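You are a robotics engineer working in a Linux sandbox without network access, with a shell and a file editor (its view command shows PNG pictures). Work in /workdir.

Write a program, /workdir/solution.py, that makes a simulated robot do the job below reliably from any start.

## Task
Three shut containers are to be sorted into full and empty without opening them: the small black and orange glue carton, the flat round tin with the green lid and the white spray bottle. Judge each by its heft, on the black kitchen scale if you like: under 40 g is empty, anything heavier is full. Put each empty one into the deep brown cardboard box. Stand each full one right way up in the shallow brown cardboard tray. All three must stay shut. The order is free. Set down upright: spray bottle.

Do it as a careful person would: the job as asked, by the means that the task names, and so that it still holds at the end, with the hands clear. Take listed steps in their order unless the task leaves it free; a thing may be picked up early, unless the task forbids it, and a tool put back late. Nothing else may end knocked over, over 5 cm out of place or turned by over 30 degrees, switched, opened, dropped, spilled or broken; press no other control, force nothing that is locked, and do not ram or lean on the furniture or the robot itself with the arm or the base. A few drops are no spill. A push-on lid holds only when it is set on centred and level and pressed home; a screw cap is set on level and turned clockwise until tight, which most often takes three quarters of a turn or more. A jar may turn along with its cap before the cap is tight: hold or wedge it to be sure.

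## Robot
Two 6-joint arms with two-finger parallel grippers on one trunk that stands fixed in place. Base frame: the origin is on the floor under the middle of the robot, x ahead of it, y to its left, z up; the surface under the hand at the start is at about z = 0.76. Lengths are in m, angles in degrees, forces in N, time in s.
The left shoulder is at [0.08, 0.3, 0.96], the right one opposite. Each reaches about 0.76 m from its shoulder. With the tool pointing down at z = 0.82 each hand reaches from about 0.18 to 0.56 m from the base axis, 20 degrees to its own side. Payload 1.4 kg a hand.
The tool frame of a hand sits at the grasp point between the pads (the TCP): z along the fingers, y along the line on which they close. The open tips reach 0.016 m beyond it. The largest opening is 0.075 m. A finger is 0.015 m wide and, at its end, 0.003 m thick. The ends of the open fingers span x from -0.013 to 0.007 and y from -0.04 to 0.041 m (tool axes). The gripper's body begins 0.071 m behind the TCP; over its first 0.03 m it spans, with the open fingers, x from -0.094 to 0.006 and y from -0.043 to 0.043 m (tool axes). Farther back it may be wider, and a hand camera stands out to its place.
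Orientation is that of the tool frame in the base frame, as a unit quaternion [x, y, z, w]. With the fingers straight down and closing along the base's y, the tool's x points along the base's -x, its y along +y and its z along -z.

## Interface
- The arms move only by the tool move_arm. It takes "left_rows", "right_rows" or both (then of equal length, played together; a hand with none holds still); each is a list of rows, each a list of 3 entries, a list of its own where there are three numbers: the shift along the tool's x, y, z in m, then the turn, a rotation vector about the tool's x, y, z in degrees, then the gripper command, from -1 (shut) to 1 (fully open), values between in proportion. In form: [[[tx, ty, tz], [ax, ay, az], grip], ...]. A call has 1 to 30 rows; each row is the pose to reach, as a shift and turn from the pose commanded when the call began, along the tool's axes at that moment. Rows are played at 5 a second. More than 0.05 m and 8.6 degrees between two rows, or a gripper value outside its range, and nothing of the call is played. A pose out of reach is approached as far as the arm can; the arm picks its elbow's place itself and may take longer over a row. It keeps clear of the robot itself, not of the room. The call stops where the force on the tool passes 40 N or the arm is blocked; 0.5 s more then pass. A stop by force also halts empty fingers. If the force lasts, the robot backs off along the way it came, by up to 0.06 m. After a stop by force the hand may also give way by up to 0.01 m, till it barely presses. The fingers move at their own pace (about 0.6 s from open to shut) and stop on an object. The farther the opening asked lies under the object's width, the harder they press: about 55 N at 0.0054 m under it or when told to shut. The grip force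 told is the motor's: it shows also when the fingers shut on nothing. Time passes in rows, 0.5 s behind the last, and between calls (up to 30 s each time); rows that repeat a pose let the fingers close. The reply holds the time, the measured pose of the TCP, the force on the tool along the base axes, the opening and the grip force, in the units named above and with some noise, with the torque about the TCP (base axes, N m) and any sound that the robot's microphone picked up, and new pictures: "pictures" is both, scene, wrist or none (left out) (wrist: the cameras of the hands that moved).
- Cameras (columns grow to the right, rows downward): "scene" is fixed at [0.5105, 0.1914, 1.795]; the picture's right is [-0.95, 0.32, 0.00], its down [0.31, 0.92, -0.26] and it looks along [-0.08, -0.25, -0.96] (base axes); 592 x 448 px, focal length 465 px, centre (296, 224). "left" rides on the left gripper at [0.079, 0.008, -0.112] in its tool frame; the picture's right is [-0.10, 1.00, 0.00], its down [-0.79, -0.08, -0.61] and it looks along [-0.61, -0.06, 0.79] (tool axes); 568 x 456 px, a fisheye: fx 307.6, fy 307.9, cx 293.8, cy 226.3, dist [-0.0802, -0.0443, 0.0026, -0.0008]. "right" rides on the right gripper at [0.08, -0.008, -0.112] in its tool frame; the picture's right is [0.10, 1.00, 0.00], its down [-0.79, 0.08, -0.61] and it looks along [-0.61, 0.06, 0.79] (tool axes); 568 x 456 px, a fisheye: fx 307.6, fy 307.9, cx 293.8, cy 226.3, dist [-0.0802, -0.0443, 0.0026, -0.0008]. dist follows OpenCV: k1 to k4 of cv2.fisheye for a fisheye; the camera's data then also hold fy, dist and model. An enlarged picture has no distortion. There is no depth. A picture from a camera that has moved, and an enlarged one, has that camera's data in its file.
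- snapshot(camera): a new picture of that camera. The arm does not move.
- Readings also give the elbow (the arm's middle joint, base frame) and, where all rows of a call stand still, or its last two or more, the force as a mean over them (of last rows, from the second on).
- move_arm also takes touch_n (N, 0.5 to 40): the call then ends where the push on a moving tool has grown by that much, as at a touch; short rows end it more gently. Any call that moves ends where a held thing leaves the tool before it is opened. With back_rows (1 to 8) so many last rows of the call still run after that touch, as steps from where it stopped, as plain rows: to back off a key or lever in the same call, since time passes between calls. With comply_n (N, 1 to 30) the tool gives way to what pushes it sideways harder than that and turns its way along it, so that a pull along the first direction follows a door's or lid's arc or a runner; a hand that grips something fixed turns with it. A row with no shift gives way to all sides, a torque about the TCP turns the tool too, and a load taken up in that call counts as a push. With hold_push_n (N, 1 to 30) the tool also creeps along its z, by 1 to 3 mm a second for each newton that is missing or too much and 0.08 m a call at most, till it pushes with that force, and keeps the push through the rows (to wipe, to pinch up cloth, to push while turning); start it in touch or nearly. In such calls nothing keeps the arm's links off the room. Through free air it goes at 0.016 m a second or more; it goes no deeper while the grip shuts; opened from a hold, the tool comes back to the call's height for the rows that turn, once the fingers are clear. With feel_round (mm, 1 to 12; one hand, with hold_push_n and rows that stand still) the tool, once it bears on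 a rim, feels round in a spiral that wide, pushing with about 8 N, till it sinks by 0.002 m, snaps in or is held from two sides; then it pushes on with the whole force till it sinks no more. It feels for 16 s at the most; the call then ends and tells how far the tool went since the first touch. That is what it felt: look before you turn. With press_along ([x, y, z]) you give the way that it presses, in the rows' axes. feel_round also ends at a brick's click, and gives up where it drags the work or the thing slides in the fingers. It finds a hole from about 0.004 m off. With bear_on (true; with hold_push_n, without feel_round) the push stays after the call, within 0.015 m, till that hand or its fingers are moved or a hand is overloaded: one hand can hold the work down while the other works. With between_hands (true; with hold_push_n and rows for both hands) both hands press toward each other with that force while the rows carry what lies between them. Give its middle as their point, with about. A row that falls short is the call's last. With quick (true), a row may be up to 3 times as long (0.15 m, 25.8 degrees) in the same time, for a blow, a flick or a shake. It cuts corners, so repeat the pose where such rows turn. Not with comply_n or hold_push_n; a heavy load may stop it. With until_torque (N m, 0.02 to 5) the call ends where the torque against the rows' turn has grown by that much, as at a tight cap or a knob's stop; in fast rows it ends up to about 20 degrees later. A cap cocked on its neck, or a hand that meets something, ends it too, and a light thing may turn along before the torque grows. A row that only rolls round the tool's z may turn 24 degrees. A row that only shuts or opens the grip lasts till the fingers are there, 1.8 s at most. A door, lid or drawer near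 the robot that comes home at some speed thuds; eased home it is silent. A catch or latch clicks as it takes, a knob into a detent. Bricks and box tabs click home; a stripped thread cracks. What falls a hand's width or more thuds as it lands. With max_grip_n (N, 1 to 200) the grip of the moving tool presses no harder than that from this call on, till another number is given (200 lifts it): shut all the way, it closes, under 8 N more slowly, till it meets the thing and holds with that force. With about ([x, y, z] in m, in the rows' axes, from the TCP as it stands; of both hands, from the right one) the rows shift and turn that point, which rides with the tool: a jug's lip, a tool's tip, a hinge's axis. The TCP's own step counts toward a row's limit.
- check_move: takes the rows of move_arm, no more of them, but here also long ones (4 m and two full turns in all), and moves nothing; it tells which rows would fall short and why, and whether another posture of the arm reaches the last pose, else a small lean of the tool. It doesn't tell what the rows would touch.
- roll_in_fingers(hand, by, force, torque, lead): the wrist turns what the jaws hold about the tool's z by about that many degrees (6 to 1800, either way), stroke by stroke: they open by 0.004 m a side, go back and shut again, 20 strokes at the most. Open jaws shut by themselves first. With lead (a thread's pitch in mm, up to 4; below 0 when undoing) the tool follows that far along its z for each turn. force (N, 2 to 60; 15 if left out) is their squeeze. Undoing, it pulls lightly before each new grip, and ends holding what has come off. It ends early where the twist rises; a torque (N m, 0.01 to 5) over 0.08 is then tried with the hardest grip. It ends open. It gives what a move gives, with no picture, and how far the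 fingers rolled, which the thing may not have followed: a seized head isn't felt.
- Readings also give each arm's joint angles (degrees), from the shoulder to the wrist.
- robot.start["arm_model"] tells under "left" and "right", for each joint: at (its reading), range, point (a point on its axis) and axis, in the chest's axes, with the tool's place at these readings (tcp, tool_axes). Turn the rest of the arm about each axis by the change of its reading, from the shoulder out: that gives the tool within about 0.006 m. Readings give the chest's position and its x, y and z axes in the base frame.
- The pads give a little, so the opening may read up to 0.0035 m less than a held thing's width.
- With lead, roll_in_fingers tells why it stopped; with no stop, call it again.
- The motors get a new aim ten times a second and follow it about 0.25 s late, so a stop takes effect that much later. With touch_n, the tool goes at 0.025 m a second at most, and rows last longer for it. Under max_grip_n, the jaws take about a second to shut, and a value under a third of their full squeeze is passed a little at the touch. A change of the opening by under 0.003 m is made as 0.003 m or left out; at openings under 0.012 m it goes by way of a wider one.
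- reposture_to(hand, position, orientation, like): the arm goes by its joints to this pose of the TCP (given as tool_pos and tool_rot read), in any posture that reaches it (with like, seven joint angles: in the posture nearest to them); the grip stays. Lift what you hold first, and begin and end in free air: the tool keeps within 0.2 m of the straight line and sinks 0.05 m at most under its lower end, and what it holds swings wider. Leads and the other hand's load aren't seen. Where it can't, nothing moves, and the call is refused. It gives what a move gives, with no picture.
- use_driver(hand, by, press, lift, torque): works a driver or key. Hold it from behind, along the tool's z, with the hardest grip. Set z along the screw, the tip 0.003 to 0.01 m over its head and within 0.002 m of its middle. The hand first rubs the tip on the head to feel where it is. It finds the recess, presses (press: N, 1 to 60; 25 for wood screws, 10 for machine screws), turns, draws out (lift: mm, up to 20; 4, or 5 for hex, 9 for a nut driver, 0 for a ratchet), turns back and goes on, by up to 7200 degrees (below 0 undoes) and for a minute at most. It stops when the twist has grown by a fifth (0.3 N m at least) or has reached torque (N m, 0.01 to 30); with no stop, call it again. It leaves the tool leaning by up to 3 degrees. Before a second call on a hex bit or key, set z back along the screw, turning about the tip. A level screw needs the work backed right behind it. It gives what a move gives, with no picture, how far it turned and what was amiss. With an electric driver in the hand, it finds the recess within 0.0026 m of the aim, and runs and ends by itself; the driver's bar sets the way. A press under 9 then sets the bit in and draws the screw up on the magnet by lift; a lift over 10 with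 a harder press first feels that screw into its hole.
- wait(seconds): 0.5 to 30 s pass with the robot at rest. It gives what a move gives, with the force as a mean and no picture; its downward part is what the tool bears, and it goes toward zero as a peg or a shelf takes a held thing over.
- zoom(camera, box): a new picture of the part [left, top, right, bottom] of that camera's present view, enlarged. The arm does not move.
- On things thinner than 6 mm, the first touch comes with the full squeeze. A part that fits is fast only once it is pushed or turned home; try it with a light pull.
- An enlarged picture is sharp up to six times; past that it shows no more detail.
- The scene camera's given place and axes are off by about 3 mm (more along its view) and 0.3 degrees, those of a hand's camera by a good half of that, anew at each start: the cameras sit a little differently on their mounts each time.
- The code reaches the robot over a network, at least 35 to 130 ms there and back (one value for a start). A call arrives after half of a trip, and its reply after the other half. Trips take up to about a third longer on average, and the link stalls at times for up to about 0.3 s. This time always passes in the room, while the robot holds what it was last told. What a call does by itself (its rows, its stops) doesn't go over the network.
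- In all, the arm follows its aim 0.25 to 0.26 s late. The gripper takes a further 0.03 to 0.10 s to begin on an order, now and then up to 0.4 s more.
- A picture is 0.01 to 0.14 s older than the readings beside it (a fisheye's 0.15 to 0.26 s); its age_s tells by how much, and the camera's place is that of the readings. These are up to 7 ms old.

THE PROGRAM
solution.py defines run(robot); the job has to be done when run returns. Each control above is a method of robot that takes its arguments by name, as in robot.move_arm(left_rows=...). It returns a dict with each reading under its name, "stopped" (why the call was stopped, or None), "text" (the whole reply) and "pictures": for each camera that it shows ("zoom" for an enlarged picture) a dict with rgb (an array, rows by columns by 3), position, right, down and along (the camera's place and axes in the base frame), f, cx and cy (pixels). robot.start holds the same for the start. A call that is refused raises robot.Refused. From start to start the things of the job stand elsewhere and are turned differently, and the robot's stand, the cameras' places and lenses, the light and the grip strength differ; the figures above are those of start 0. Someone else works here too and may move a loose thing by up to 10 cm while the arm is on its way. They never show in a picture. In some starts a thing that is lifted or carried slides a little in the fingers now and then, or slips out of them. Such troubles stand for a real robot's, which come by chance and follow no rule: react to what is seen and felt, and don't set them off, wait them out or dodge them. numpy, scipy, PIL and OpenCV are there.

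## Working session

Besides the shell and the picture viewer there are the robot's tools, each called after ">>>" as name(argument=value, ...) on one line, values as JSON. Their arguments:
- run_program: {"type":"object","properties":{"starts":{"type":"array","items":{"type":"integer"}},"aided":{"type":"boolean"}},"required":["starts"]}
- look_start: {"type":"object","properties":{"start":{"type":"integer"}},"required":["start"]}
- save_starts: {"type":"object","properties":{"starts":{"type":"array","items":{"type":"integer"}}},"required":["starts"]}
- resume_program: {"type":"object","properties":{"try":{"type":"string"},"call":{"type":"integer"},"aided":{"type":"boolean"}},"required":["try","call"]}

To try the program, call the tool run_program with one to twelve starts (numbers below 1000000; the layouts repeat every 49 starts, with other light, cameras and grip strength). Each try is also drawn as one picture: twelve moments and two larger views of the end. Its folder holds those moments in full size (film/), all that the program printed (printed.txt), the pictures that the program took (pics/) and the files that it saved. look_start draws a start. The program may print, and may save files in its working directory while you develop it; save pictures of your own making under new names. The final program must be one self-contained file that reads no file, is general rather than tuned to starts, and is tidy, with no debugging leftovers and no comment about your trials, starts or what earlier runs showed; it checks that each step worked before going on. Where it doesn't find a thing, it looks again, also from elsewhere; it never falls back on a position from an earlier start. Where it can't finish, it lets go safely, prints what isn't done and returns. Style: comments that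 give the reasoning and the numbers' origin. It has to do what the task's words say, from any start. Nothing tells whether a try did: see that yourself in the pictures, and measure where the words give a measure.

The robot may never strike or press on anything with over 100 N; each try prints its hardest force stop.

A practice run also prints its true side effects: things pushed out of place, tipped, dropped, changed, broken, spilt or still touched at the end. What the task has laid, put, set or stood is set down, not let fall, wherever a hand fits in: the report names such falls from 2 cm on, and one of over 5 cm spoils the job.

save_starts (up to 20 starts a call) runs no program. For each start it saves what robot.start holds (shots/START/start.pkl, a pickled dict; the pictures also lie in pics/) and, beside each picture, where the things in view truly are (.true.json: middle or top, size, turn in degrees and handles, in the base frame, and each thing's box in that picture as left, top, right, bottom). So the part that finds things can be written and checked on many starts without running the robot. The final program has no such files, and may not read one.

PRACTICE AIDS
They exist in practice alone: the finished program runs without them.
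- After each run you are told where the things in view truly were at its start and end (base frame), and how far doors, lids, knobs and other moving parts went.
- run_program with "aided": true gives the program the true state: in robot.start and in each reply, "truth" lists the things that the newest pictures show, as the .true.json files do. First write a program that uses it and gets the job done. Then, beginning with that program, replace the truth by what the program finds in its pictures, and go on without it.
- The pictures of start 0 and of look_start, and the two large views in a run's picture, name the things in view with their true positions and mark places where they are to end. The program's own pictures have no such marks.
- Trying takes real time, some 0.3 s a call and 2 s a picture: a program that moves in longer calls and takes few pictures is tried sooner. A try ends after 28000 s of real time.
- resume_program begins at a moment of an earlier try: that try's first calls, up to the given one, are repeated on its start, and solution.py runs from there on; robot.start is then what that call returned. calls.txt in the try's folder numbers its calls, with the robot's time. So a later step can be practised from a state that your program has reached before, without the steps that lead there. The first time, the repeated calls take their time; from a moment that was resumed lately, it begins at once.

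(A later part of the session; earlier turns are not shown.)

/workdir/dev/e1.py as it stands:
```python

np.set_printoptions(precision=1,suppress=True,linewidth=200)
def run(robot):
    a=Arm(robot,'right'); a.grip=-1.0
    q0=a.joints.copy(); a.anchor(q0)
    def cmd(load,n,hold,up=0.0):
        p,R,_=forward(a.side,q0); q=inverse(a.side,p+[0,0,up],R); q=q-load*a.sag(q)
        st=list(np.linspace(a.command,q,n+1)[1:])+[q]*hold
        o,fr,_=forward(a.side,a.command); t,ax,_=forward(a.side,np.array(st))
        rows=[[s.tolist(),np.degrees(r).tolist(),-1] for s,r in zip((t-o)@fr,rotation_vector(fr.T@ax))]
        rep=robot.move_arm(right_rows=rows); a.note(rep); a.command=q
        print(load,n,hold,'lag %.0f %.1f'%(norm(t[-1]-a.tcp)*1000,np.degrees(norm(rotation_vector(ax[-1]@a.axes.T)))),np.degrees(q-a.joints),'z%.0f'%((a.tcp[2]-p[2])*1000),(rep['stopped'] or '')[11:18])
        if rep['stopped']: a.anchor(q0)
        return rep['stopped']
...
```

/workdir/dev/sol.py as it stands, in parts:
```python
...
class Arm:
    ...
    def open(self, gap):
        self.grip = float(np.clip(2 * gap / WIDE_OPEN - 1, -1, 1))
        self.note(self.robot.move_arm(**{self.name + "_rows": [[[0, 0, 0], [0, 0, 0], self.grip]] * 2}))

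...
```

>>> resume_program(try="015_start4", call=157)

```text
start 4: the program crashed; ended at 335 s after 10 calls; force stops 0; side effects: spray is still touched; picture: runs/016_start4/film.png
truly, at the start (base frame, m): glue box middle [0.409, -0.004, 0.773], turned 97.0 degrees; packing box middle [0.581, -0.171, 0.802], turned 6.0 degrees; carton lid top [0.505, 0.235, 0.764], turned 104.0 degrees; spray bottle middle [0.682, 0.09, 0.895], turned 78.0 degrees; kitchen scale middle [0.53, -0.47, 0.769], turned -90.0 degrees; kitchen scale tare button middle [0.444, -0.525, 0.779], slid to -0.0 (shut 0.0, open 0.002); glue box flap middle [0.416, -0.054, 0.777], turned to 90.0 degrees (shut 90.0, open 0.0); tin lid middle [0.6, -0.05, 0.774], turned 90.0 degrees; slotted base middle [0.72, -0.31, 0.763], turned 94.0 degrees; box lid middle [0.505, 0.235, 0.772], turned 104.0 degrees; engraved panel middle [0.758, -0.473, 0.761], turned 96.0 degrees; napkin holder middle [0.765, -0.075, 0.797], turned 93.0 degrees
truly, at the end (base frame, m): glue box middle [0.493, -0.021, 0.773], turned 65.0 degrees; packing box middle [0.581, -0.171, 0.802], turned 6.0 degrees; carton lid top [0.505, 0.235, 0.764], turned 104.0 degrees; spray bottle middle [0.687, 0.095, 0.895], turned 58.0 degrees; spray bottle trigger middle [0.667, 0.063, 0.985], turned to -0.0 degrees (shut 0.0, open 20.0); napkin holder middle [0.778, 0.05, 0.797], turned 86.0 degrees; napkin holder middle [0.765, 0.175, 0.797], turned 88.0 degrees; napkin holder middle [0.765, -0.075, 0.797], turned 93.0 degrees; napkin holder middle [0.865, 0.157, 0.798], turned 86.0 degrees; tin lid middle [0.518, 0.183, 0.778], turned 104.0 degrees; napkin holder middle [0.885, 0.029, 0.798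], turned 84.0 degrees; mixing cup middle [0.7, 0.3, 0.781], turned 90.0 degrees; napkin holder middle [0.842, -0.077, 0.797], turned 89.0 degrees; box lid middle [0.505, 0.235, 0.772], turned 104.0 degrees; glue box flap middle [0.472, -0.067, 0.777], turned to 90.0 degrees (shut 90.0, open 0.0); paper sheet middle [0.959, 0.073, 0.76], its own corners [[1.068, -0.133, 0.76], [1.054, 0.279, 0.76], [0.819, 0.271, 0.76], [0.87, -0.124, 0.76]], 100% lying open
truly, parts that move: kitchen scale tare button slides from 0 (shut) to 2 (open) mm: -0 at the start, -0 to -0 on the way, -0 at the end; glue box flap turns from 90 (shut) to 0 (open) degrees: 90 at the start, 90 to 90 on the way, 90 at the end; spray bottle trigger turns from 0 (shut) to 20 (open) degrees: -0 at the start, -0 to -0 on the way, -0 at the end
3 2 12 lag 39 5.9 [ 0.  -1.4 -1.2 -3.3 -0.2 -0.1] z2 
4 2 12 lag 52 7.8 [ 0.  -1.7 -1.8 -4.3 -0.1  0. ] z3 
5 2 12 lag 68 10.2 [ 0.1 -2.5 -1.9 -5.8 -0.1 -0.2] z1 row 14 
3 2 0 lag 40 6.0 [ 0.1 -1.3 -1.4 -3.3 -0.2 -0.1] z2 
4 2 0 lag 52 8.0 [ 0.  -1.9 -1.3 -4.8 -0.1 -0.1] z3 
5 2 0 lag 69 10.3 [ 0.1 -2.8 -1.2 -6.2 -0.  -0.2] z1 row 2 (
Traceback (most recent call last):
  File "solution.py", line 1600, in run
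    cmd(9,1,3); cmd(9,1,12)
    ~~~^^^^^^^
  File "solution.py", line 1592, in cmd
    rep=robot.move_arm(right_rows=rows); a.note(rep); a.command=q
Refused: row 1 steps farther than a row can; nothing moved
```

```bash
cd /workdir; python3 - <<'E'
s=open('dev/e1.py').read()
a=s.index("    for load in (3,4,5,6,7):")
s=s[:a]+'''    cmd(4.5,5,2); cmd(0,6,0)
    cmd(7.5,12,2,.03); cmd(7.5,1,10,.03); cmd(7.5,4,0,.05); cmd(10,4,2,.03); cmd(7.5,4,2,.02); cmd(7.5,4,2,.005)
    cmd(7.5,4,2,-.005); cmd(0,10,0)
    cmd(7.5,12,2,.03); cmd(7.5,1,0,.031); cmd(7.5,3,2,.036);cmd(0,14,2)
'''
open('dev/e1.py','w').write(s)
E
cat dev/sol.py dev/e1.py > solution.py; grep -A22 "DELIVER tray \[ 540" runs/015_start5/log.txt | cut -c1-190
```

```text
[192 363.0 c 33] DELIVER tray [ 540.4  339.4 1010.1   18.8   74.8] height 52 care 1 0.01
[194 371.4 c 33] STOPPED time_s: 371.4 | left_tool_pos: [0.5183, 0.3373, 1.0361] | left_tool_rot: [-0.098, 0.824, 0.096, 0.55] | left_contact_force: [0.1, 0.4, -3.4] | left_torque: [0.0, -0.
[194 371.4 c 33] PRINT Trying again: the left arm was stopped: stopped in row 16 (left hand): the arm was blocked; the commanded pose is now the measured one.
[194 371.4 c 33] DELIVER tray [ 540.4  339.4 1010.1   18.8   74.8] height 52 care 1 0.01
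[196 374.6 c 33] survey tray:0.84/0.84 scale:0.53/0.97 bottle:0.24/0.80 carton:0.82/1.00 tin:0.62/1.00 box:0.80/1.00
[196 374.6 c 33]       bottle[536.5 338.8 792.6]@-162 err[20.3  2.7 -1.4]@0
[196 374.6 c 33] SETDOWN [ 540.4  339.4 1010.1   18.8   74.8] at [ 535.9  338.6 1038.7   18.4   71.1]
[198 379.2 c 33] STOPPED time_s: 379.2 | left_tool_pos: [0.5207, 0.3387, 1.022] | left_tool_rot: [-0.103, 0.812, 0.096, 0.567] | left_contact_force: [0.2, -0.4, -0.4] | left_torque: [-0.04, 
[198 379.2 c 33] PRINT Trying again: the left arm was stopped: stopped in row 7 (left hand): the arm was blocked; the commanded pose is now the measured one.
[198 379.2 c 33] DELIVER tray [ 540.4  339.4 1010.1   18.8   74.8] height 52 care 1 0.01
[200 382.3 c 33] LOSE tray
[200 382.3 c 33] LOSE tin
[201 382.3 c 34]    sightings scene tray [(1.78, [480.0, 309.0])]
[202 382.3 c 34]    sightings scene tin [(1.91, [440.0, 263.0])]
[202 382.3 c 34] survey scale:0.53/0.97 bottle:0.39/0.79 carton:0.82/1.00 box:0.81/1.00 tray:0.83/0.84 tin:0.72/1.00
[202 382.3 c 34]       bottle[532.9 338.1 774.7]@-162 err[27.7  3.1 -0.3]@0
[202 382.3 c 34]       tray[479.8 308.6 760. ]@52 err[1.8 1.6 0. ]@-1
[202 382.3 c 34]       tin[440.3 263.4 764. ]@0 err[3.3 2.4 0. ]@0
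[202 382.3 c 34] DELIVER tray [ 509.7  348.  1010.1   22.5   74.8] height 52 care 1 0.01
[204 386.8 c 35] survey scale:0.53/0.97 bottle:0.28/0.80 carton:0.82/1.00 box:0.80/1.00 tray:0.87/0.87 tin:0.56/1.00
[204 386.8 c 35]       bottle[504.7 345.1 778.7]@-159 err[28.5  3.1  0.7]@0
[204 386.8 c 35] SETDOWN [ 509.7  348.  1010.1   22.5   74.8] at [ 504.1  344.8 1024.8   21.4   67.5]
[207 392.6 c 35]    go left [ 509.7  348.  1024.8   22.5   74.8] miss [ -5.2  -0.6 -13.3  -0.   -2.8] load 7.6 heft 13.0 gap 23.9
[209 396.5 c 35]    go left [ 509.7  348.  1022.1   22.5   74.8] miss [ -7.5  -1.9 -16.9  -0.4  -3.7] load 7.6 heft 12.0 gap 23.9
[210 399.5 c 35]    go left [ 509.7  348.  1005.1   22.5   74.8] miss [-4.3  1.9 -3.1  0.1 -0.9] load 7.6 heft 8.5 gap 23.9
[211 403.9 c 35]    go left [ 509.7  348.  1007.7   22.5   74.8] miss [-6.5  0.8 -1.6  0.3 -0.4] load 0.0 heft 0.5 gap 23.9
[213 409.2 c 35]    go left [ 436.6  320.5 1025.5   22.7   74.4] miss [-22.    0.9 -31.   -0.6  -8.8] load 0.0 heft 9.0 gap 58.9
[214 409.2 c 35] look left bottle dpose [ 1.9  0.8 -0.4 -0.2 -0.1] dthing [-5.7 -2. ] bottle:0.66/0.74 bottle[498.2 347.1 764. ]@-155 err[7.  1.2 0. ]@3
[215 412.6 c 35]    go left [ 416.5  322.1 1024.    21.9   65.6] miss [-20.8   1.3 -26.5  -0.6  -8.6] load 0.0 heft 8.6 gap 58.9
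[215 412.6 c 35] PRINT Trying again: the left arm finds no way out.
[220 420.3 c 35]    sightings scene tin [(1.83, [439.0, 267.0])]
[220 420.3 c 36] survey scale:0.52/0.97 bottle:0.61/1.00 carton:0.82/1.00 box:0.80/1.00 tray:0.69/0.87 tin:0.69/1.00
```

>>> resume_program(try="015_start4", call=157)

```text
start 4: the program crashed; ended at 328 s after 6 calls; force stops 0; side effects: spray is still touched; picture: runs/017_start4/film.png
truly, at the start (base frame, m): glue box middle [0.409, -0.004, 0.773], turned 97.0 degrees; packing box middle [0.581, -0.171, 0.802], turned 6.0 degrees; carton lid top [0.505, 0.235, 0.764], turned 104.0 degrees; spray bottle middle [0.682, 0.09, 0.895], turned 78.0 degrees; kitchen scale middle [0.53, -0.47, 0.769], turned -90.0 degrees; kitchen scale tare button middle [0.444, -0.525, 0.779], slid to -0.0 (shut 0.0, open 0.002); glue box flap middle [0.416, -0.054, 0.777], turned to 90.0 degrees (shut 90.0, open 0.0); tin lid middle [0.6, -0.05, 0.774], turned 90.0 degrees; slotted base middle [0.72, -0.31, 0.763], turned 94.0 degrees; box lid middle [0.505, 0.235, 0.772], turned 104.0 degrees; engraved panel middle [0.758, -0.473, 0.761], turned 96.0 degrees; napkin holder middle [0.765, -0.075, 0.797], turned 93.0 degrees
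truly, at the end (base frame, m): glue box middle [0.493, -0.021, 0.773], turned 65.0 degrees; packing box middle [0.581, -0.171, 0.802], turned 6.0 degrees; carton lid top [0.505, 0.235, 0.764], turned 104.0 degrees; spray bottle middle [0.684, 0.094, 0.895], turned 58.0 degrees; spray bottle trigger middle [0.666, 0.063, 0.986], turned to -0.0 degrees (shut 0.0, open 20.0); napkin holder middle [0.778, 0.05, 0.797], turned 86.0 degrees; napkin holder middle [0.765, 0.175, 0.797], turned 88.0 degrees; napkin holder middle [0.765, -0.075, 0.797], turned 93.0 degrees; napkin holder middle [0.865, 0.157, 0.798], turned 86.0 degrees; tin lid middle [0.518, 0.183, 0.778], turned 104.0 degrees; napkin holder middle [0.885, 0.029, 0.798], turned 84.0 degrees; mixing cup middle [0.7, 0.3, 0.781], turned 90.0 degrees; napkin holder middle [0.842, -0.077, 0.797], turned 89.0 degrees; box lid middle [0.505, 0.235, 0.772], turned 104.0 degrees; glue box flap middle [0.472, -0.067, 0.777], turned to 90.0 degrees (shut 90.0, open 0.0); paper sheet middle [0.959, 0.073, 0.76], its own corners [[1.068, -0.133, 0.76], [1.054, 0.279, 0.76], [0.819, 0.271, 0.76], [0.87, -0.124, 0.76]], 100% lying open
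truly, parts that move: kitchen scale tare button slides from 0 (shut) to 2 (open) mm: -0 at the start, -0 to -0 on the way, -0 at the end; glue box flap turns from 90 (shut) to 0 (open) degrees: 90 at the start, 90 to 90 on the way, 90 at the end; spray bottle trigger turns from 0 (shut) to 20 (open) degrees: -0 at the start, -0 to -0 on the way, -0 at the end
4.5 5 2 lag 59 8.9 [ 0.1 -2.1 -1.6 -5.1 -0.  -0.2] z3 
0 6 0 lag 1 0.5 [ 0.1  0.2 -0.8  1.3  0.1 -0.2] z0 
7.5 12 2 lag 131 20.1 [  0.   -4.7  -2.8 -12.8  -0.9   0.4] z3 row 14 
Traceback (most recent call last):
  File "solution.py", line 1597, in run
    cmd(7.5,12,2,.03); cmd(7.5,1,10,.03); cmd(7.5,4,0,.05); cmd(10,4,2,.03); cmd(7.5,4,2,.02); cmd(7.5,4,2,.005)
                       ~~~^^^^^^^^^^^^^^
  File "solution.py", line 1592, in cmd
    rep=robot.move_arm(right_rows=rows); a.note(rep); a.command=q
Refused: row 1 steps farther than a row can; nothing moved
```

```bash
cd /workdir && ls src dev runs | head -100 && wc -l src/*.py && cat src/00_head.py src/10_shapes.py
```

```text
dev:
__pycache__
build.sh
cam.py
cover.py
data.py
debug.py
e1.py
edge.py
kin.py
m.png
m2.png
mont.py
p1.py
p2.py
p3.py
p4.py
reg.pkl
sol.py
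sum.py
t1.py
t10.py
t11.py
t2.py
t3.py
t4.py
t5.py
t6.py
t7.py
t8.py
t9.py
v1.py
v2.py
v3.py
v4.py
v5.py
x1.py
x2.py
x3.py
x4.py
x5.py
x6.py
x_base.py

runs:
004_start2
005_start5
006_start13
007_start21
007_start32
007_start4
008_start12
008_start13
008_start28
008_start39
009_start37
010_start6
011_start22
012_start22
013_start6
014_start6
015_start0
015_start1
015_start2
015_start3
015_start4
015_start5
015_start7
015_start8
016_start4
017_start4

src:
00_head.py
10_shapes.py
20_vision.py
25_display.py
30_arm.py
40_plan.py
45_lookout.py
50_job.py
   56 src/00_head.py
  222 src/10_shapes.py
  219 src/20_vision.py
   45 src/25_display.py
  269 src/30_arm.py
  359 src/40_plan.py
  149 src/45_lookout.py
  262 src/50_job.py
 1581 total
"""Sort a glue carton, a tin and a spray bottle into full (tray) and empty (deep box).

The scene camera finds the things. The hand cameras correct the arms' readings against those
things and check each one again just before the hand closes on it or sets it down. A thing is
hefted as it is lifted; what is too light for the arm to feel is weighed on the scale. Every
move is planned against the known shapes, and the job goes on from a fresh look after each step,
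so a thing that was moved or has slipped is simply found and taken again.

Lengths are in m, forces in N and angles in radians unless a name or comment says otherwise.
"""
import copy
import functools
import itertools

import cv2
import numpy as np
from scipy.ndimage import minimum_filter1d
from scipy.spatial import ConvexHull
from scipy.spatial.transform import Rotation

TABLE = 0.76                      # height of the table top, from the robot's description
EMPTY_BELOW = 40                  # grams, from the task
UP = np.array([0.0, 0.0, 1.0])
rad = np.radians
norm = np.linalg.norm


def turn(axis, angle):
    """Rotation matrices about the axis 0, 1 or 2 (x, y, z) for an angle or an array of them."""
    angle = np.asarray(angle, float)
    i, j = (axis + 1) % 3, (axis + 2) % 3
    matrix = np.zeros(angle.shape + (3, 3))
    matrix[..., axis, axis] = 1
    matrix[..., i, i] = matrix[..., j, j] = np.cos(angle)
    matrix[..., j, i] = np.sin(angle)
    matrix[..., i, j] = -np.sin(angle)
    return matrix


def rotation(vector):
    return Rotation.from_rotvec(vector).as_matrix()


def rotation_vector(matrix):
    return Rotation.from_matrix(matrix).as_rotvec()


def wrap(angle):
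    return (angle + np.pi) % (2 * np.pi) - np.pi


def unit(vectors):
    vectors = np.asarray(vectors, float)
    return vectors / (norm(vectors, axis=-1, keepdims=True) + 1e-12)


# ---------------------------------------------------------------------------------------------
# Shapes. Their sizes were measured on enlarged pictures of the things.
# ---------------------------------------------------------------------------------------------

# How the colour changes on crossing an edge inwards, as (brightness, red over green, green over
# blue). Such steps survive changes of light far better than the colours themselves.
ANY_STEP = np.zeros(3)
GREENER = unit([0, -1, -0.2])
BLACKER = unit([-0.5, -1, -0.4])
WHITER = unit([1, -0.5, -0.4])
BRIGHTER = unit([1, 0, 0])
MORE_ORANGE = unit([1, 1, 1])
# Bounds on the same three numbers, wide enough for shade, glare and the cameras' colour casts.
BROWN = ([0, 0.15, 0.3], [9, 1, 1.1])
ORANGE = ([4, 0.22, 0.15], [9, 9, 9])
NOT_RED = ([0, -9, -9], [9, 0.12, 9])
WHITE = ([4.9, -0.25, -0.25], [9, 0.25, 0.3])
GREY = ([0, -0.3, -0.3], [5.1, 0.3, 0.35])


def oblong(x0, x1, y0, y1, z):
    return np.array([[x0, y0, z], [x1, y0, z], [x1, y1, z], [x0, y1, z]], float)


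def block(x0, x1, y0, y1, z0, z1):
    return np.vstack([oblong(x0, x1, y0, y1, z0), oblong(x0, x1, y0, y1, z1)])


def ring(half_x, half_y, z, corner=None, count=24):
    """A level ellipse or, given a corner radius, a rounded oblong; counter-clockwise."""
    angle = (np.arange(count) + 0.5) * 2 * np.pi / count
    way = np.c_[np.cos(angle), np.sin(angle)]
    half = np.array([half_x, half_y])
    flat = way * half if corner is None else np.sign(way) * (half - corner) + way * corner
    return np.c_[flat, np.full(count, z)]


def round_part(*radii_and_heights, count=24):
    return np.vstack([ring(r, r, z, count=count) for r, z in radii_and_heights])


def inside_by(hull, points):
    """How far points lie inside a convex outline on the table."""
    return -np.max([a * points[..., 0] + b * points[..., 1] + c for a, b, c in hull], axis=0)


def along_segments(starts, ends, inward, step, spacing):
    """Edge samples as rows of: point, stretch of edge it stands for, way inwards, colour step."""
    counts = np.maximum(1, np.round(norm(ends - starts, axis=1) / spacing)).astype(int)
    which = np.repeat(np.arange(len(starts)), counts)
    place = np.arange(counts.sum()) - np.repeat(np.cumsum(counts) - counts, counts) + 0.5
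    stretch = ((ends - starts) / counts[:, None])[which]
    return np.stack([starts[which] + stretch * place[:, None], stretch, inward[which],
                     np.tile(step, (len(which), 1))], axis=1)


def outline(corners, step=ANY_STEP, spacing=0.005):
    """Edge samples of a level, counter-clockwise polygon."""
    corners = np.asarray(corners, float)
    ends = np.roll(corners, -1, axis=0)
    return along_segments(corners, ends, unit(np.cross(UP, ends - corners)), step, spacing)


class Part:
    """A convex piece of a thing. With a colour step, its silhouette is looked for in pictures."""

    def __init__(self, corners, step=None):
        hull = ConvexHull(corners)
        self.corners, self.step, self.facets = corners, step, hull.equations
        self.planes = np.unique(hull.equations.round(6), axis=0)
        self.seams = np.array([(i, j, *np.delete(hull.simplices[i], k))
                               for i, row in enumerate(hull.neighbors)
                               for k, j in enumerate(row) if i < j])

    def silhouette(self, eye):
        faces_eye = self.facets @ np.append(eye, 1) > 0
        seams = self.seams[faces_eye[self.seams[:, 0]] != faces_eye[self.seams[:, 1]]]
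        starts, ends = self.corners[seams[:, 2]], self.corners[seams[:, 3]]
        inward = unit(self.corners.mean(axis=0) - (starts + ends) / 2)
        return along_segments(starts, ends, inward, self.step, 0.005)

    def distance(self, points):
        """Signed distance; near corners it errs on the safe, small side."""
        return (self.planes[:, :3] @ points.T + self.planes[:, 3:]).max(axis=0)

    def hides(self, points, eye):
        """Whether more than 2 mm of this part lie between each point and the eye."""
        height = points @ self.planes[:, :3].T + self.planes[:, 3] + 0.0004
        slope = unit(eye - points) @ self.planes[:, :3].T + 1e-12
        enter = np.where(slope < 0, -height / slope, 0).max(axis=1).clip(0)
        leave = np.where(slope > 0, -height / slope, np.inf).min(axis=1)
        return np.minimum(leave, norm(eye - points, axis=1)) > enter + 0.002


class Shape:
    """What a thing looks like. The first part of a fixture is what things stand on.

    marks: painted or creased edges. plan: the level outlines by which it is first spotted.
    tints: oblongs on it, each with the least and the most that its colour can be.
    """

    def __init__(self, parts, marks=(), plan=(), period=0, tints=()):
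        self.parts, self.marks, self.plan, self.tints = parts, list(marks), plan, tints
        self.period = rad(period)             # the turn after which it looks the same again
        self.corners = np.vstack([part.corners for part in parts])
        self.height = self.corners[:, 2].max()
        self.radius = norm(self.corners[:, :2], axis=1).max()
        seams = np.vstack([part.corners[part.seams[:, 2:]] for part in parts])
        skin = np.vstack([self.corners, along_segments(*seams.swapaxes(0, 1), seams[:, 0], ANY_STEP, 0.015)[:, 0]])
        self.skin = skin[np.unique(np.round(skin / 0.018), axis=0, return_index=True)[1]]


def open_box(a, b, height):
    """A cardboard box with half sides a and b, 3 mm walls and a floor 4 mm over the table."""
    walls = [(-a, a, -b, 0.003 - b), (-a, a, b - 0.003, b),
             (-a, 0.003 - a, -b, b), (a - 0.003, a, -b, b)]
    parts = [Part(block(-a, a, -b, b, 0, FLOOR))] + [Part(block(*wall, 0, height)) for wall in walls]
    rim, floor, foot = (outline(oblong(inset - a, a - inset, inset - b, b - inset, z), spacing=0.01)
                        for inset, z in ((0.0015, height), (0.003, FLOOR), (0, 0)))
    return Shape(parts, [rim, floor, foot], rim, 180, [(oblong(-0.09, 0.09, -0.04, 0.04, height), BROWN)])


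def carton_shape():
    label = outline([(-0.047, 0.0034, 0.026), (-0.039, -0.008, 0.026), (0.033, -0.008, 0.026),
                     (0.033, 0.0147, 0.026), (-0.039, 0.0147, 0.026)], MORE_ORANGE)
    bar = outline(oblong(-0.055, -0.0485, -0.014, 0.014, 0.026), BRIGHTER)
    body = Part(block(-0.059, 0.059, -0.017, 0.017, 0, 0.026), BLACKER)
    tabs = [Part(np.array([(x, side * (y + thick), z) for x, y in ((-0.059, 0.016), (-0.073, 0.019))
                           for thick in (0, 0.001) for z in (0.001, 0.025)])) for side in (1, -1)]
    top = outline(oblong(-0.059, 0.059, -0.017, 0.017, 0.026), BLACKER, 0.008)
    tints = [(oblong(-0.035, 0.03, -0.006, 0.013, 0.026), ORANGE), (oblong(0.037, 0.057, -0.014, 0.014, 0.026), NOT_RED)]
    return Shape([body] + tabs, [label, bar], np.vstack([top, label, bar]), 360, tints)


def tin_shape():
    lid = Part(round_part((0.0325, 0.009), (0.0325, 0.016), (0.0305, 0.019), count=32), GREENER)
    body = Part(round_part((0.029, 0), (0.029, 0.009), count=12))
    return Shape([lid, body], [], outline(ring(0.032, 0.032, 0.016, count=32), GREENER), 0,
                 [(oblong(-0.02, 0.02, -0.02, 0.02, 0.019), NOT_RED)])


def bottle_shape():
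    """The neck's axis is the origin, and the nozzle points along -x."""
    body = np.vstack([ring(0.053, 0.029, 0.003), ring(0.053, 0.029, 0.1), ring(0.04, 0.025, 0.135),
                      ring(0.013, 0.013, 0.185)])
    parts = [Part(body, ANY_STEP),
             Part(round_part((0.013, 0.185), (0.013, 0.207), count=12), ANY_STEP),
             Part(round_part((0.0162, 0.207), (0.0162, 0.227), count=12), GREENER),
             Part(round_part((0.0105, 0.227), (0.0105, 0.238), count=8)),
             Part(np.vstack([block(-0.044, 0.041, -0.0115, 0.0115, 0.238, 0.255),
                             oblong(-0.043, 0.029, -0.0115, 0.0115, 0.27)]), ANY_STEP),
             Part(block(0.028, 0.041, -0.0115, 0.0115, 0.227, 0.238)),
             Part(block(-0.058, -0.044, -0.008, 0.008, 0.252, 0.267), GREENER),
             Part(block(-0.046, -0.032, -0.007, 0.007, 0.2, 0.24))]
    plan = [outline(oblong(-0.044, 0.036, -0.0115, 0.0115, 0.267), WHITER, 0.008),
            outline(oblong(-0.058, -0.044, -0.008, 0.008, 0.267), GREENER, 0.003)]
    tints = [(oblong(-0.036, 0.024, -0.006, 0.006, 0.27), WHITE), (oblong(-0.054, -0.048, -0.004, 0.004, 0.267), NOT_RED)]
    return Shape(parts, [], np.vstack(plan), 360, tints)


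def scale_shape():
    """The display is on the -x side, and the tare button beside it."""
    slab = Part(np.vstack([ring(0.11, 0.085, z, corner=0.02) for z in (0.003, 0.018)]), BLACKER)
    button = Part(block(-0.096, -0.076, -0.065, -0.045, 0.018, 0.022))
    display = outline(oblong(DISPLAY_X - 0.012, DISPLAY_X + 0.012, -0.03, 0.03, 0.018), BRIGHTER)
    top = outline(ring(0.11, 0.085, 0.018, corner=0.02, count=8), BLACKER, 0.012)
    return Shape([slab, button], [display], np.vstack([top, display]), 360,
                 [(oblong(-0.06, 0.09, -0.07, 0.07, 0.018), GREY)])


FLOOR = 0.004
DISPLAY_X = -0.086
SHAPES = {"box": open_box(0.1175, 0.0625, 0.085), "tray": open_box(0.122, 0.067, 0.025),
          "scale": scale_shape(), "bottle": bottle_shape(), "carton": carton_shape(),
          "tin": tin_shape()}


class Thing:
    """A shape at a place: the middle of its underside, and its turn about the vertical."""

    def __init__(self, name, place, yaw, shape=None):
        self.name, self.shape = name, shape or SHAPES[name]
        self.place, self.yaw = np.array(place, float), float(yaw)
        self.axes = turn(2, self.yaw)

    def moved(self, shift=0.0, spin=0.0):
        return Thing(self.name, self.place + shift, self.yaw + spin, self.shape)

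    def local(self, points):
        return (points - self.place) @ self.axes

    def world(self, points):
        return np.asarray(points) @ self.axes.T + self.place

    def distance(self, points, bare=False):
        """Signed distances to the thing (`bare`: without its floor); beyond 8 cm a lower bound."""
        x, y, z = np.moveaxis(points - self.place, -1, 0)
        result = np.maximum(np.sqrt(x * x + y * y) - self.shape.radius, z - self.shape.height)
        near = result < 0.08
        if near.any():
            local = self.local(points[near])
            result[near] = np.min([part.distance(local) for part in self.shape.parts[bare:]], axis=0)
        return result

    def overlaps(self, other):
        """Whether the two would stand on the same ground, by more than a measuring error."""
        ground = ConvexHull(self.world(self.shape.corners)[:, :2]).equations
        return inside_by(ground, np.vstack([other.world(other.shape.skin), other.place])).max() > 0.008

    def hides(self, points, eye):
        points, eye = self.local(points), self.local(eye)
        return np.any([part.hides(points, eye) for part in self.shape.parts], axis=0)

    def edges(self, eye):
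        """The edge samples (see along_segments) to be expected from that eye, in the base frame."""
        rows = np.vstack(self.shape.marks + [part.silhouette(self.local(eye))
                                             for part in self.shape.parts if part.step is not None])
        rows[:, :3] = rows[:, :3] @ self.axes.T
        rows[:, 0] += self.place
        return rows
```

```bash
cd /workdir && cat src/30_arm.py
```

```text
# ---------------------------------------------------------------------------------------------
# The arms. A "pose" is (x, y, z, heading, tilt) of the TCP: the fingers close along a level
# line and point down, leaning by the tilt towards the heading. A carried thing stays upright
# as long as the tilt stays the same.
# ---------------------------------------------------------------------------------------------

SIDES = {"left": 1, "right": -1}
# Link sizes, read off robot.start["arm_model"]. Of its seven joint angles the third never moves.
MOVING_JOINTS = [0, 1, 3, 4, 5, 6]
UPPER_ARM, FOREARM, WRIST_LINK = 0.264, np.array([0.245, 0, 0.06]), 0.074
WRIST_TO_TCP = np.array([0.044, 0, 0.1663])
# The joints' ranges, less room for the allowances below and for keeping off stretched postures.
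JOINT_LOW, JOINT_HIGH = rad([-100, -60, 23, -76, 15, -113]), rad([100, 110, 168, 85, 165, 113])
# Measured by holding a load and by approaching one pose from both sides.
STIFFNESS = np.array([80, 80, 80, 10, 10, 10.0])                   # N m per radian
FLEX = 0.001                       # m per N by which a loaded hand hangs lower than it is read
STICTION = rad([0.2, 0.65, 0.5, 0.5, 0.35, 0.3])
PARKED = rad([-55, -20, 60, 70, 90, 0])       # swung outwards and up, out of the scene camera's way
WIDE_OPEN = 0.075
BALL = unit([way for way in itertools.product((-1, 0, 1), repeat=3) if any(way)])
# How wrong the readings may be (standard deviations): joint offsets, the tool's turn and shift,
# the base's shift, and last a turn and a shift that hold only near the present posture.
ERROR_SIZES = np.r_[rad([1, 1, 1, 2, 2, 2]), rad([2] * 3), [0.008] * 3, [0.01] * 3,
                    rad([0.4] * 3), [0.002] * 3]


class Trouble(Exception):
    """A step did not go as planned; the job goes on from a fresh look."""


def arm_base(side):
    return np.array([0.06, 0.3 * side, 0.96])


def forward(side, joints):
    """TCP, tool axes, and points along the arm (shoulder, elbow, forearm's end, wrist, its motor)."""
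    q = np.moveaxis(joints, -1, 0)
    plane = turn(2, -side * q[0])
    shoulder = arm_base(side) + 0.02 * plane[..., 0]
    elbow = shoulder + UPPER_ARM * (plane @ turn(1, q[1]))[..., 2]
    forearm = plane @ turn(1, q[1] + q[2] - np.pi / 2)
    knuckle, link = elbow + forearm @ FOREARM, forearm @ turn(1, q[3])
    wrist = knuckle + WRIST_LINK * link[..., 0]
    axes = link @ turn(2, side * (q[4] - np.pi / 2)) @ turn(0, -side * q[5]) @ turn(1, np.pi / 2)
    points = np.stack([shoulder, elbow, knuckle, wrist, wrist + 0.045 * link[..., 2]], axis=-2)
    return wrist + axes @ WRIST_TO_TCP, axes, points


def inverse(side, tcp, axes):
    """Joint angles for TCP places and tool axes, elbow up; NaN where the arm is too short."""
    wrist = tcp - axes @ WRIST_TO_TCP - arm_base(side)
    swing = np.arctan2(wrist[..., 1], wrist[..., 0])
    local = turn(2, -swing) @ axes
    yaw = np.arcsin(local[..., 1, 2].clip(-1, 1))
    pitch = np.arctan2(-local[..., 2, 2], local[..., 0, 2])
    rest = turn(2, -yaw) @ turn(1, -pitch) @ local
    out = np.hypot(wrist[..., 0], wrist[..., 1]) - 0.02 - WRIST_LINK * np.cos(pitch)
    up = wrist[..., 2] + WRIST_LINK * np.sin(pitch)
    fore = norm(FOREARM)
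    cosine = (out ** 2 + up ** 2 - UPPER_ARM ** 2 - fore ** 2) / (2 * UPPER_ARM * fore)
    bend = np.arccos(np.where(abs(cosine) <= 1, cosine, np.nan))
    shoulder = np.arctan2(out, up) - np.arctan2(fore * np.sin(bend), UPPER_ARM + fore * np.cos(bend))
    elbow = bend + np.arctan2(FOREARM[2], FOREARM[0])
    return np.stack([-side * swing, shoulder, elbow, pitch - shoulder - elbow + np.pi / 2,
                     np.pi / 2 + side * yaw, -side * np.arctan2(rest[..., 2, 1], rest[..., 1, 1])], axis=-1)


def pose_axes(poses):
    return turn(2, poses[..., 3]) @ turn(1, np.pi - poses[..., 4])


def raised(poses, by):
    return poses + np.multiply.outer(by, [0, 0, 1, 0, 0])


def finger_outline(gap):
    """Corners of both fingers in the tool frame: three-cornered plates that thicken to the root."""
    levels = [(0.016, -0.013, 0.003), (0, -0.027, 0.008), (-0.025, -0.05, 0.015), (-0.05, -0.095, 0.028)]
    return [np.array([(x, side * (gap / 2 + y), z) for z, back, thick in levels
                      for x in (0.007, back) for y in (0, thick)]) for side in (1, -1)]


@functools.cache
def hand_balls(gap):
    """The hand as balls (x, y, z, radius) in the tool frame, sized from pictures of it."""
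    balls = []
    for z, back, thick in [(0.0145, -0.013, 0.003), (0.007, -0.021, 0.006), (-0.002, -0.029, 0.009),
                           (-0.013, -0.039, 0.012), (-0.026, -0.051, 0.016), (-0.042, -0.08, 0.026)]:
        r = thick / 2
        for x in np.linspace(0.007 - r, back + r, 2 + int((0.007 - back) / (0.005 + thick))):
            balls += [(x, side * (gap / 2 + r), z, r) for side in (1, -1)]
    balls += [(x, y, -0.066, 0.012) for x in np.linspace(-0.084, -0.004, 6)
              for y in np.linspace(-0.036, 0.036, 5)]                                   # racks
    balls += [(x, y, -0.093, 0.022) for x in (-0.074, -0.044, -0.014) for y in (-0.022, 0, 0.022)]
    balls += [(-0.044, 0, z, 0.035) for z in (-0.12, -0.145)]                           # wrist
    balls += [(x, 0, -0.125, 0.012) for x in (0.01, 0.03, 0.05)] + [(0.085, 0, -0.12, 0.026)]  # camera
    return np.array(balls)


class Arm:
    """One arm: its readings, what is known of their errors, and moves that allow for soft joints."""

    def __init__(self, robot, name):
        self.robot, self.name, self.side = robot, name, SIDES[name]
        self.errors, self.doubt = np.zeros(21), np.diag(ERROR_SIZES ** 2)
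        self.looked_from = None        # joints at the last look with the hand's camera
        self.grasp = None              # how it holds a thing, if it does
        self.way_out = None            # a pose to back off to, while the hand is at a thing
        self.load = 0.0                # the weight that the commands allow for
        self.grip = 1.0
        self.note(robot.start)
        self.command, self.lead = self.joints, np.zeros(6)

    def note(self, reply):
        self.joints = rad(np.array(reply[self.name + "_joint angles"])[MOVING_JOINTS])
        self.tcp = np.array(reply[self.name + "_tool_pos"])
        self.axes = Rotation.from_quat(reply[self.name + "_tool_rot"]).as_matrix()
        self.gap = reply[self.name + "_finger_gap"]
        exact = inverse(self.side, self.tcp, self.axes)     # the pose is read finer than the angles
        if np.all(abs(exact - self.joints) < rad(0.3)):
            self.joints = exact

    def truly(self, joints, errors=None):
        """Where the TCP, the tool's axes and the arm really are at these readings."""
        e = self.errors if errors is None else errors
        tcp, axes, points = forward(self.side, joints + e[:6])
        shift = e[12:15] + e[18:] - FLEX * self.load * UP
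        return tcp + axes @ e[9:12] + shift, axes @ rotation(e[6:9] + e[15:18]), points + shift

    def joints_for(self, poses, slack=0.0):
        """The readings at which the hand really is in these poses; NaN where it can't be."""
        e = self.errors
        axes = pose_axes(poses) @ rotation(e[6:9] + e[15:18]).T
        shift = e[12:15] + e[18:] - FLEX * self.load * UP
        joints = inverse(self.side, poses[..., :3] - shift - axes @ e[9:12], axes) - e[:6]
        within = np.all((joints > JOINT_LOW - slack) & (joints < JOINT_HIGH + slack), axis=-1, keepdims=True)
        return np.where(within, joints, np.nan)

    def pose(self):
        tcp, axes, _ = self.truly(self.joints)
        heading = np.arctan2(-axes[0, 1], axes[1, 1])
        return np.r_[tcp, heading, np.arctan2(axes[:, 2] @ turn(2, heading)[:, 0], -axes[2, 2])]

    def bodies(self, whole):
        """Corners of the convex pieces that cover the hand in pictures, or the `whole` arm."""
        tcp, axes, links = self.truly(self.joints)
        pieces = [*finger_outline(self.gap), block(-0.097, 0.009, -0.048, 0.048, -0.1, -0.056)]
        pieces = [tcp + (corners + 0.003 * unit(corners - corners.mean(axis=0))) @ axes.T for corners in pieces]
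        if whole:
            rods = [(*links[k:k + 2], 0.055) for k in range(4)]
            rods += [(links[3], tcp + axes @ [-0.044, 0, -0.09], 0.05),
                     (tcp + axes @ [0, 0, -0.125], tcp + axes @ [0.09, 0, -0.12], 0.026)]
            pieces += [np.vstack([a + radius * BALL, b + radius * BALL]) for a, b, radius in rods]
        return pieces

    def expect(self):
        """Before a look: how the errors act on the hand's pose here, and that pose's covariance."""
        if self.looked_from is not None:
            # The local errors fade over some 30 degrees of joint travel.
            kept = np.exp(-norm(self.joints - self.looked_from) / rad(30))
            fade = np.r_[np.ones(15), np.full(6, kept)]
            self.errors = self.errors * fade
            self.doubt = self.doubt * np.outer(fade, fade) + np.diag((1 - fade ** 2) * ERROR_SIZES ** 2)
        self.looked_from = self.joints
        tcp, axes, _ = self.truly(self.joints)
        nudged = [self.truly(self.joints, self.errors + nudge) for nudge in np.eye(21) * 1e-5]
        effect = np.array([np.r_[rotation_vector(a @ axes.T), p - tcp] for p, a, _ in nudged]).T / 1e-5
        return effect, effect @ self.doubt @ effect.T

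    def learn(self, effect, before, change, after):
        """Kalman update: a look has moved the hand's pose by `change` and shrunk its covariance."""
        gain = self.doubt @ effect.T @ np.linalg.inv(before)
        self.errors = self.errors + gain @ change
        self.doubt = self.doubt - gain @ (before - after) @ gain.T

    def sag(self, joints):
        """How far each joint gives under one newton hanging from the TCP."""
        height = forward(self.side, joints)[0][..., 2]
        lever = np.stack([forward(self.side, joints + nudge)[0][..., 2] - height
                          for nudge in np.eye(6) * 1e-5], axis=-1) / 1e-5
        return -lever / STIFFNESS

    def play(self, commands, strides):
        """Command a path in joint space at so many metres a row, starting and ending softly."""
        commands = np.vstack([self.command, commands])
        tcp, axes, _ = forward(self.side, commands)
        turned = norm(rotation_vector(axes[1:] @ np.swapaxes(axes[:-1], 1, 2)), axis=1)
        # 3.3 radians to the metre keep a 4 cm stride under the limit of 8.6 degrees a row.
        steps = np.maximum(norm(np.diff(tcp, axis=0), axis=1), turned / 3.3)
        way = np.r_[0, np.cumsum(steps / strides + 1e-9)]
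        count = int(way[-1]) + 3
        pace = np.minimum(1, np.minimum(np.arange(1, count + 1), np.arange(count, 0, -1)) / 2.9)
        marks = np.r_[np.cumsum(pace) / pace.sum() * way[-1], way[-1]]
        stations = np.stack([np.interp(marks, way, angles) for angles in commands.T], axis=1)
        for part in np.array_split(stations, -(-len(stations) // 30)):
            origin, frame, _ = forward(self.side, self.command)
            tcp, axes, _ = forward(self.side, part)
            rows = [[shift.tolist(), np.degrees(spin).tolist(), self.grip]
                    for shift, spin in zip((tcp - origin) @ frame, rotation_vector(frame.T @ axes))]
            reply = self.robot.move_arm(**{self.name + "_rows": rows})
            self.note(reply)
            self.command = part[-1]
            if reply["stopped"]:
                # The robot has changed its command; it now lies about where the hand is.
                self.command = self.joints - self.load * self.sag(self.joints)
                raise Trouble(f"the {self.name} arm was stopped: {reply['stopped']}")
            if self.grasp and not self.holds():
                raise Trouble(f"the {self.grasp.held.name} has slipped out")

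    def holds(self):
        # The pads give by up to 3.5 mm, and a thing that sits askew keeps them a little wider.
        return self.grasp is not None and abs(self.gap - self.grasp.width) < 0.007

    def follow(self, path, strides, trim=0.0):
        """Follow a joint path, leading each joint by its stiction and by its sag under the load."""
        path = np.atleast_2d(path)
        if np.isnan(path).any():
            raise Trouble(f"the {self.name} arm can't reach along its way")
        leans = [np.zeros(6)]
        for move in np.diff(np.vstack([self.joints, path]), axis=0):
            leans.append(np.clip(leans[-1] + move / rad(0.2), -1, 1))
        self.lead = STICTION * leans[-1]
        self.play(path + STICTION * leans[1:] - self.load * self.sag(path) + trim, strides)

    def heft(self):
        """The weight that hangs from the hand, judged by how far the joints have given way."""
        sag, given = self.sag(self.joints) / STICTION, (self.joints - self.command + self.lead) / STICTION
        return sag @ given / (sag @ sag)

    def way_to(self, start, end):
        """Poses on the straight line; the heading turns by way of the arm's own direction."""
        ends = np.array([start, end])
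        share = np.linspace(0, 1, 2 + int(max(norm(end[:3] - start[:3]) / 0.012,
                                              abs(wrap(end[3] - start[3])) / 0.1)))
        poses = start + np.outer(share, end - start)
        bearing = np.arctan2(*(poses[:, :2] - arm_base(self.side)[:2]).T[::-1])
        poses[:, 3] = bearing + np.interp(share, [0, 1], wrap(ends[:, 3] - bearing[[0, -1]]))
        return poses

    def go(self, pose, stride, within=None, tries=3):
        """Go straight to a pose and, if asked, correct until the TCP is that near. Returns the miss."""
        path = self.joints_for(self.way_to(self.pose(), pose)[1:], slack=rad(3))
        self.follow(path, stride)
        trim = 0.0
        for _ in range(tries if within else 0):
            if norm(self.pose()[:3] - pose[:3]) < within:
                break
            trim = trim + 0.5 * (path[-1] - self.joints)
            self.follow(path[-1], stride, trim)
        return self.pose()[:3] - pose[:3]

    def open(self, gap):
        self.grip = float(np.clip(2 * gap / WIDE_OPEN - 1, -1, 1))
        self.note(self.robot.move_arm(**{self.name + "_rows": [[[0, 0, 0], [0, 0, 0], self.grip]] * 2}))

    def shut(self, force):
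        self.grip = -1.0
        self.note(self.robot.move_arm(**{self.name + "_rows": [[[0, 0, 0], [0, 0, 0], -1]] * 4},
                                      max_grip_n=force))

    def anchor(self, joints):
        """Give an absolute command, so that the relative rows after it count from a known pose."""
        tcp, axes, _ = forward(self.side, joints)
        self.note(self.robot.reposture_to(hand=self.name, position=tcp.tolist(),
                                          orientation=Rotation.from_matrix(axes).as_quat().tolist(),
                                          like=np.insert(np.degrees(joints), 2, 0).tolist()))
        self.command = joints
```

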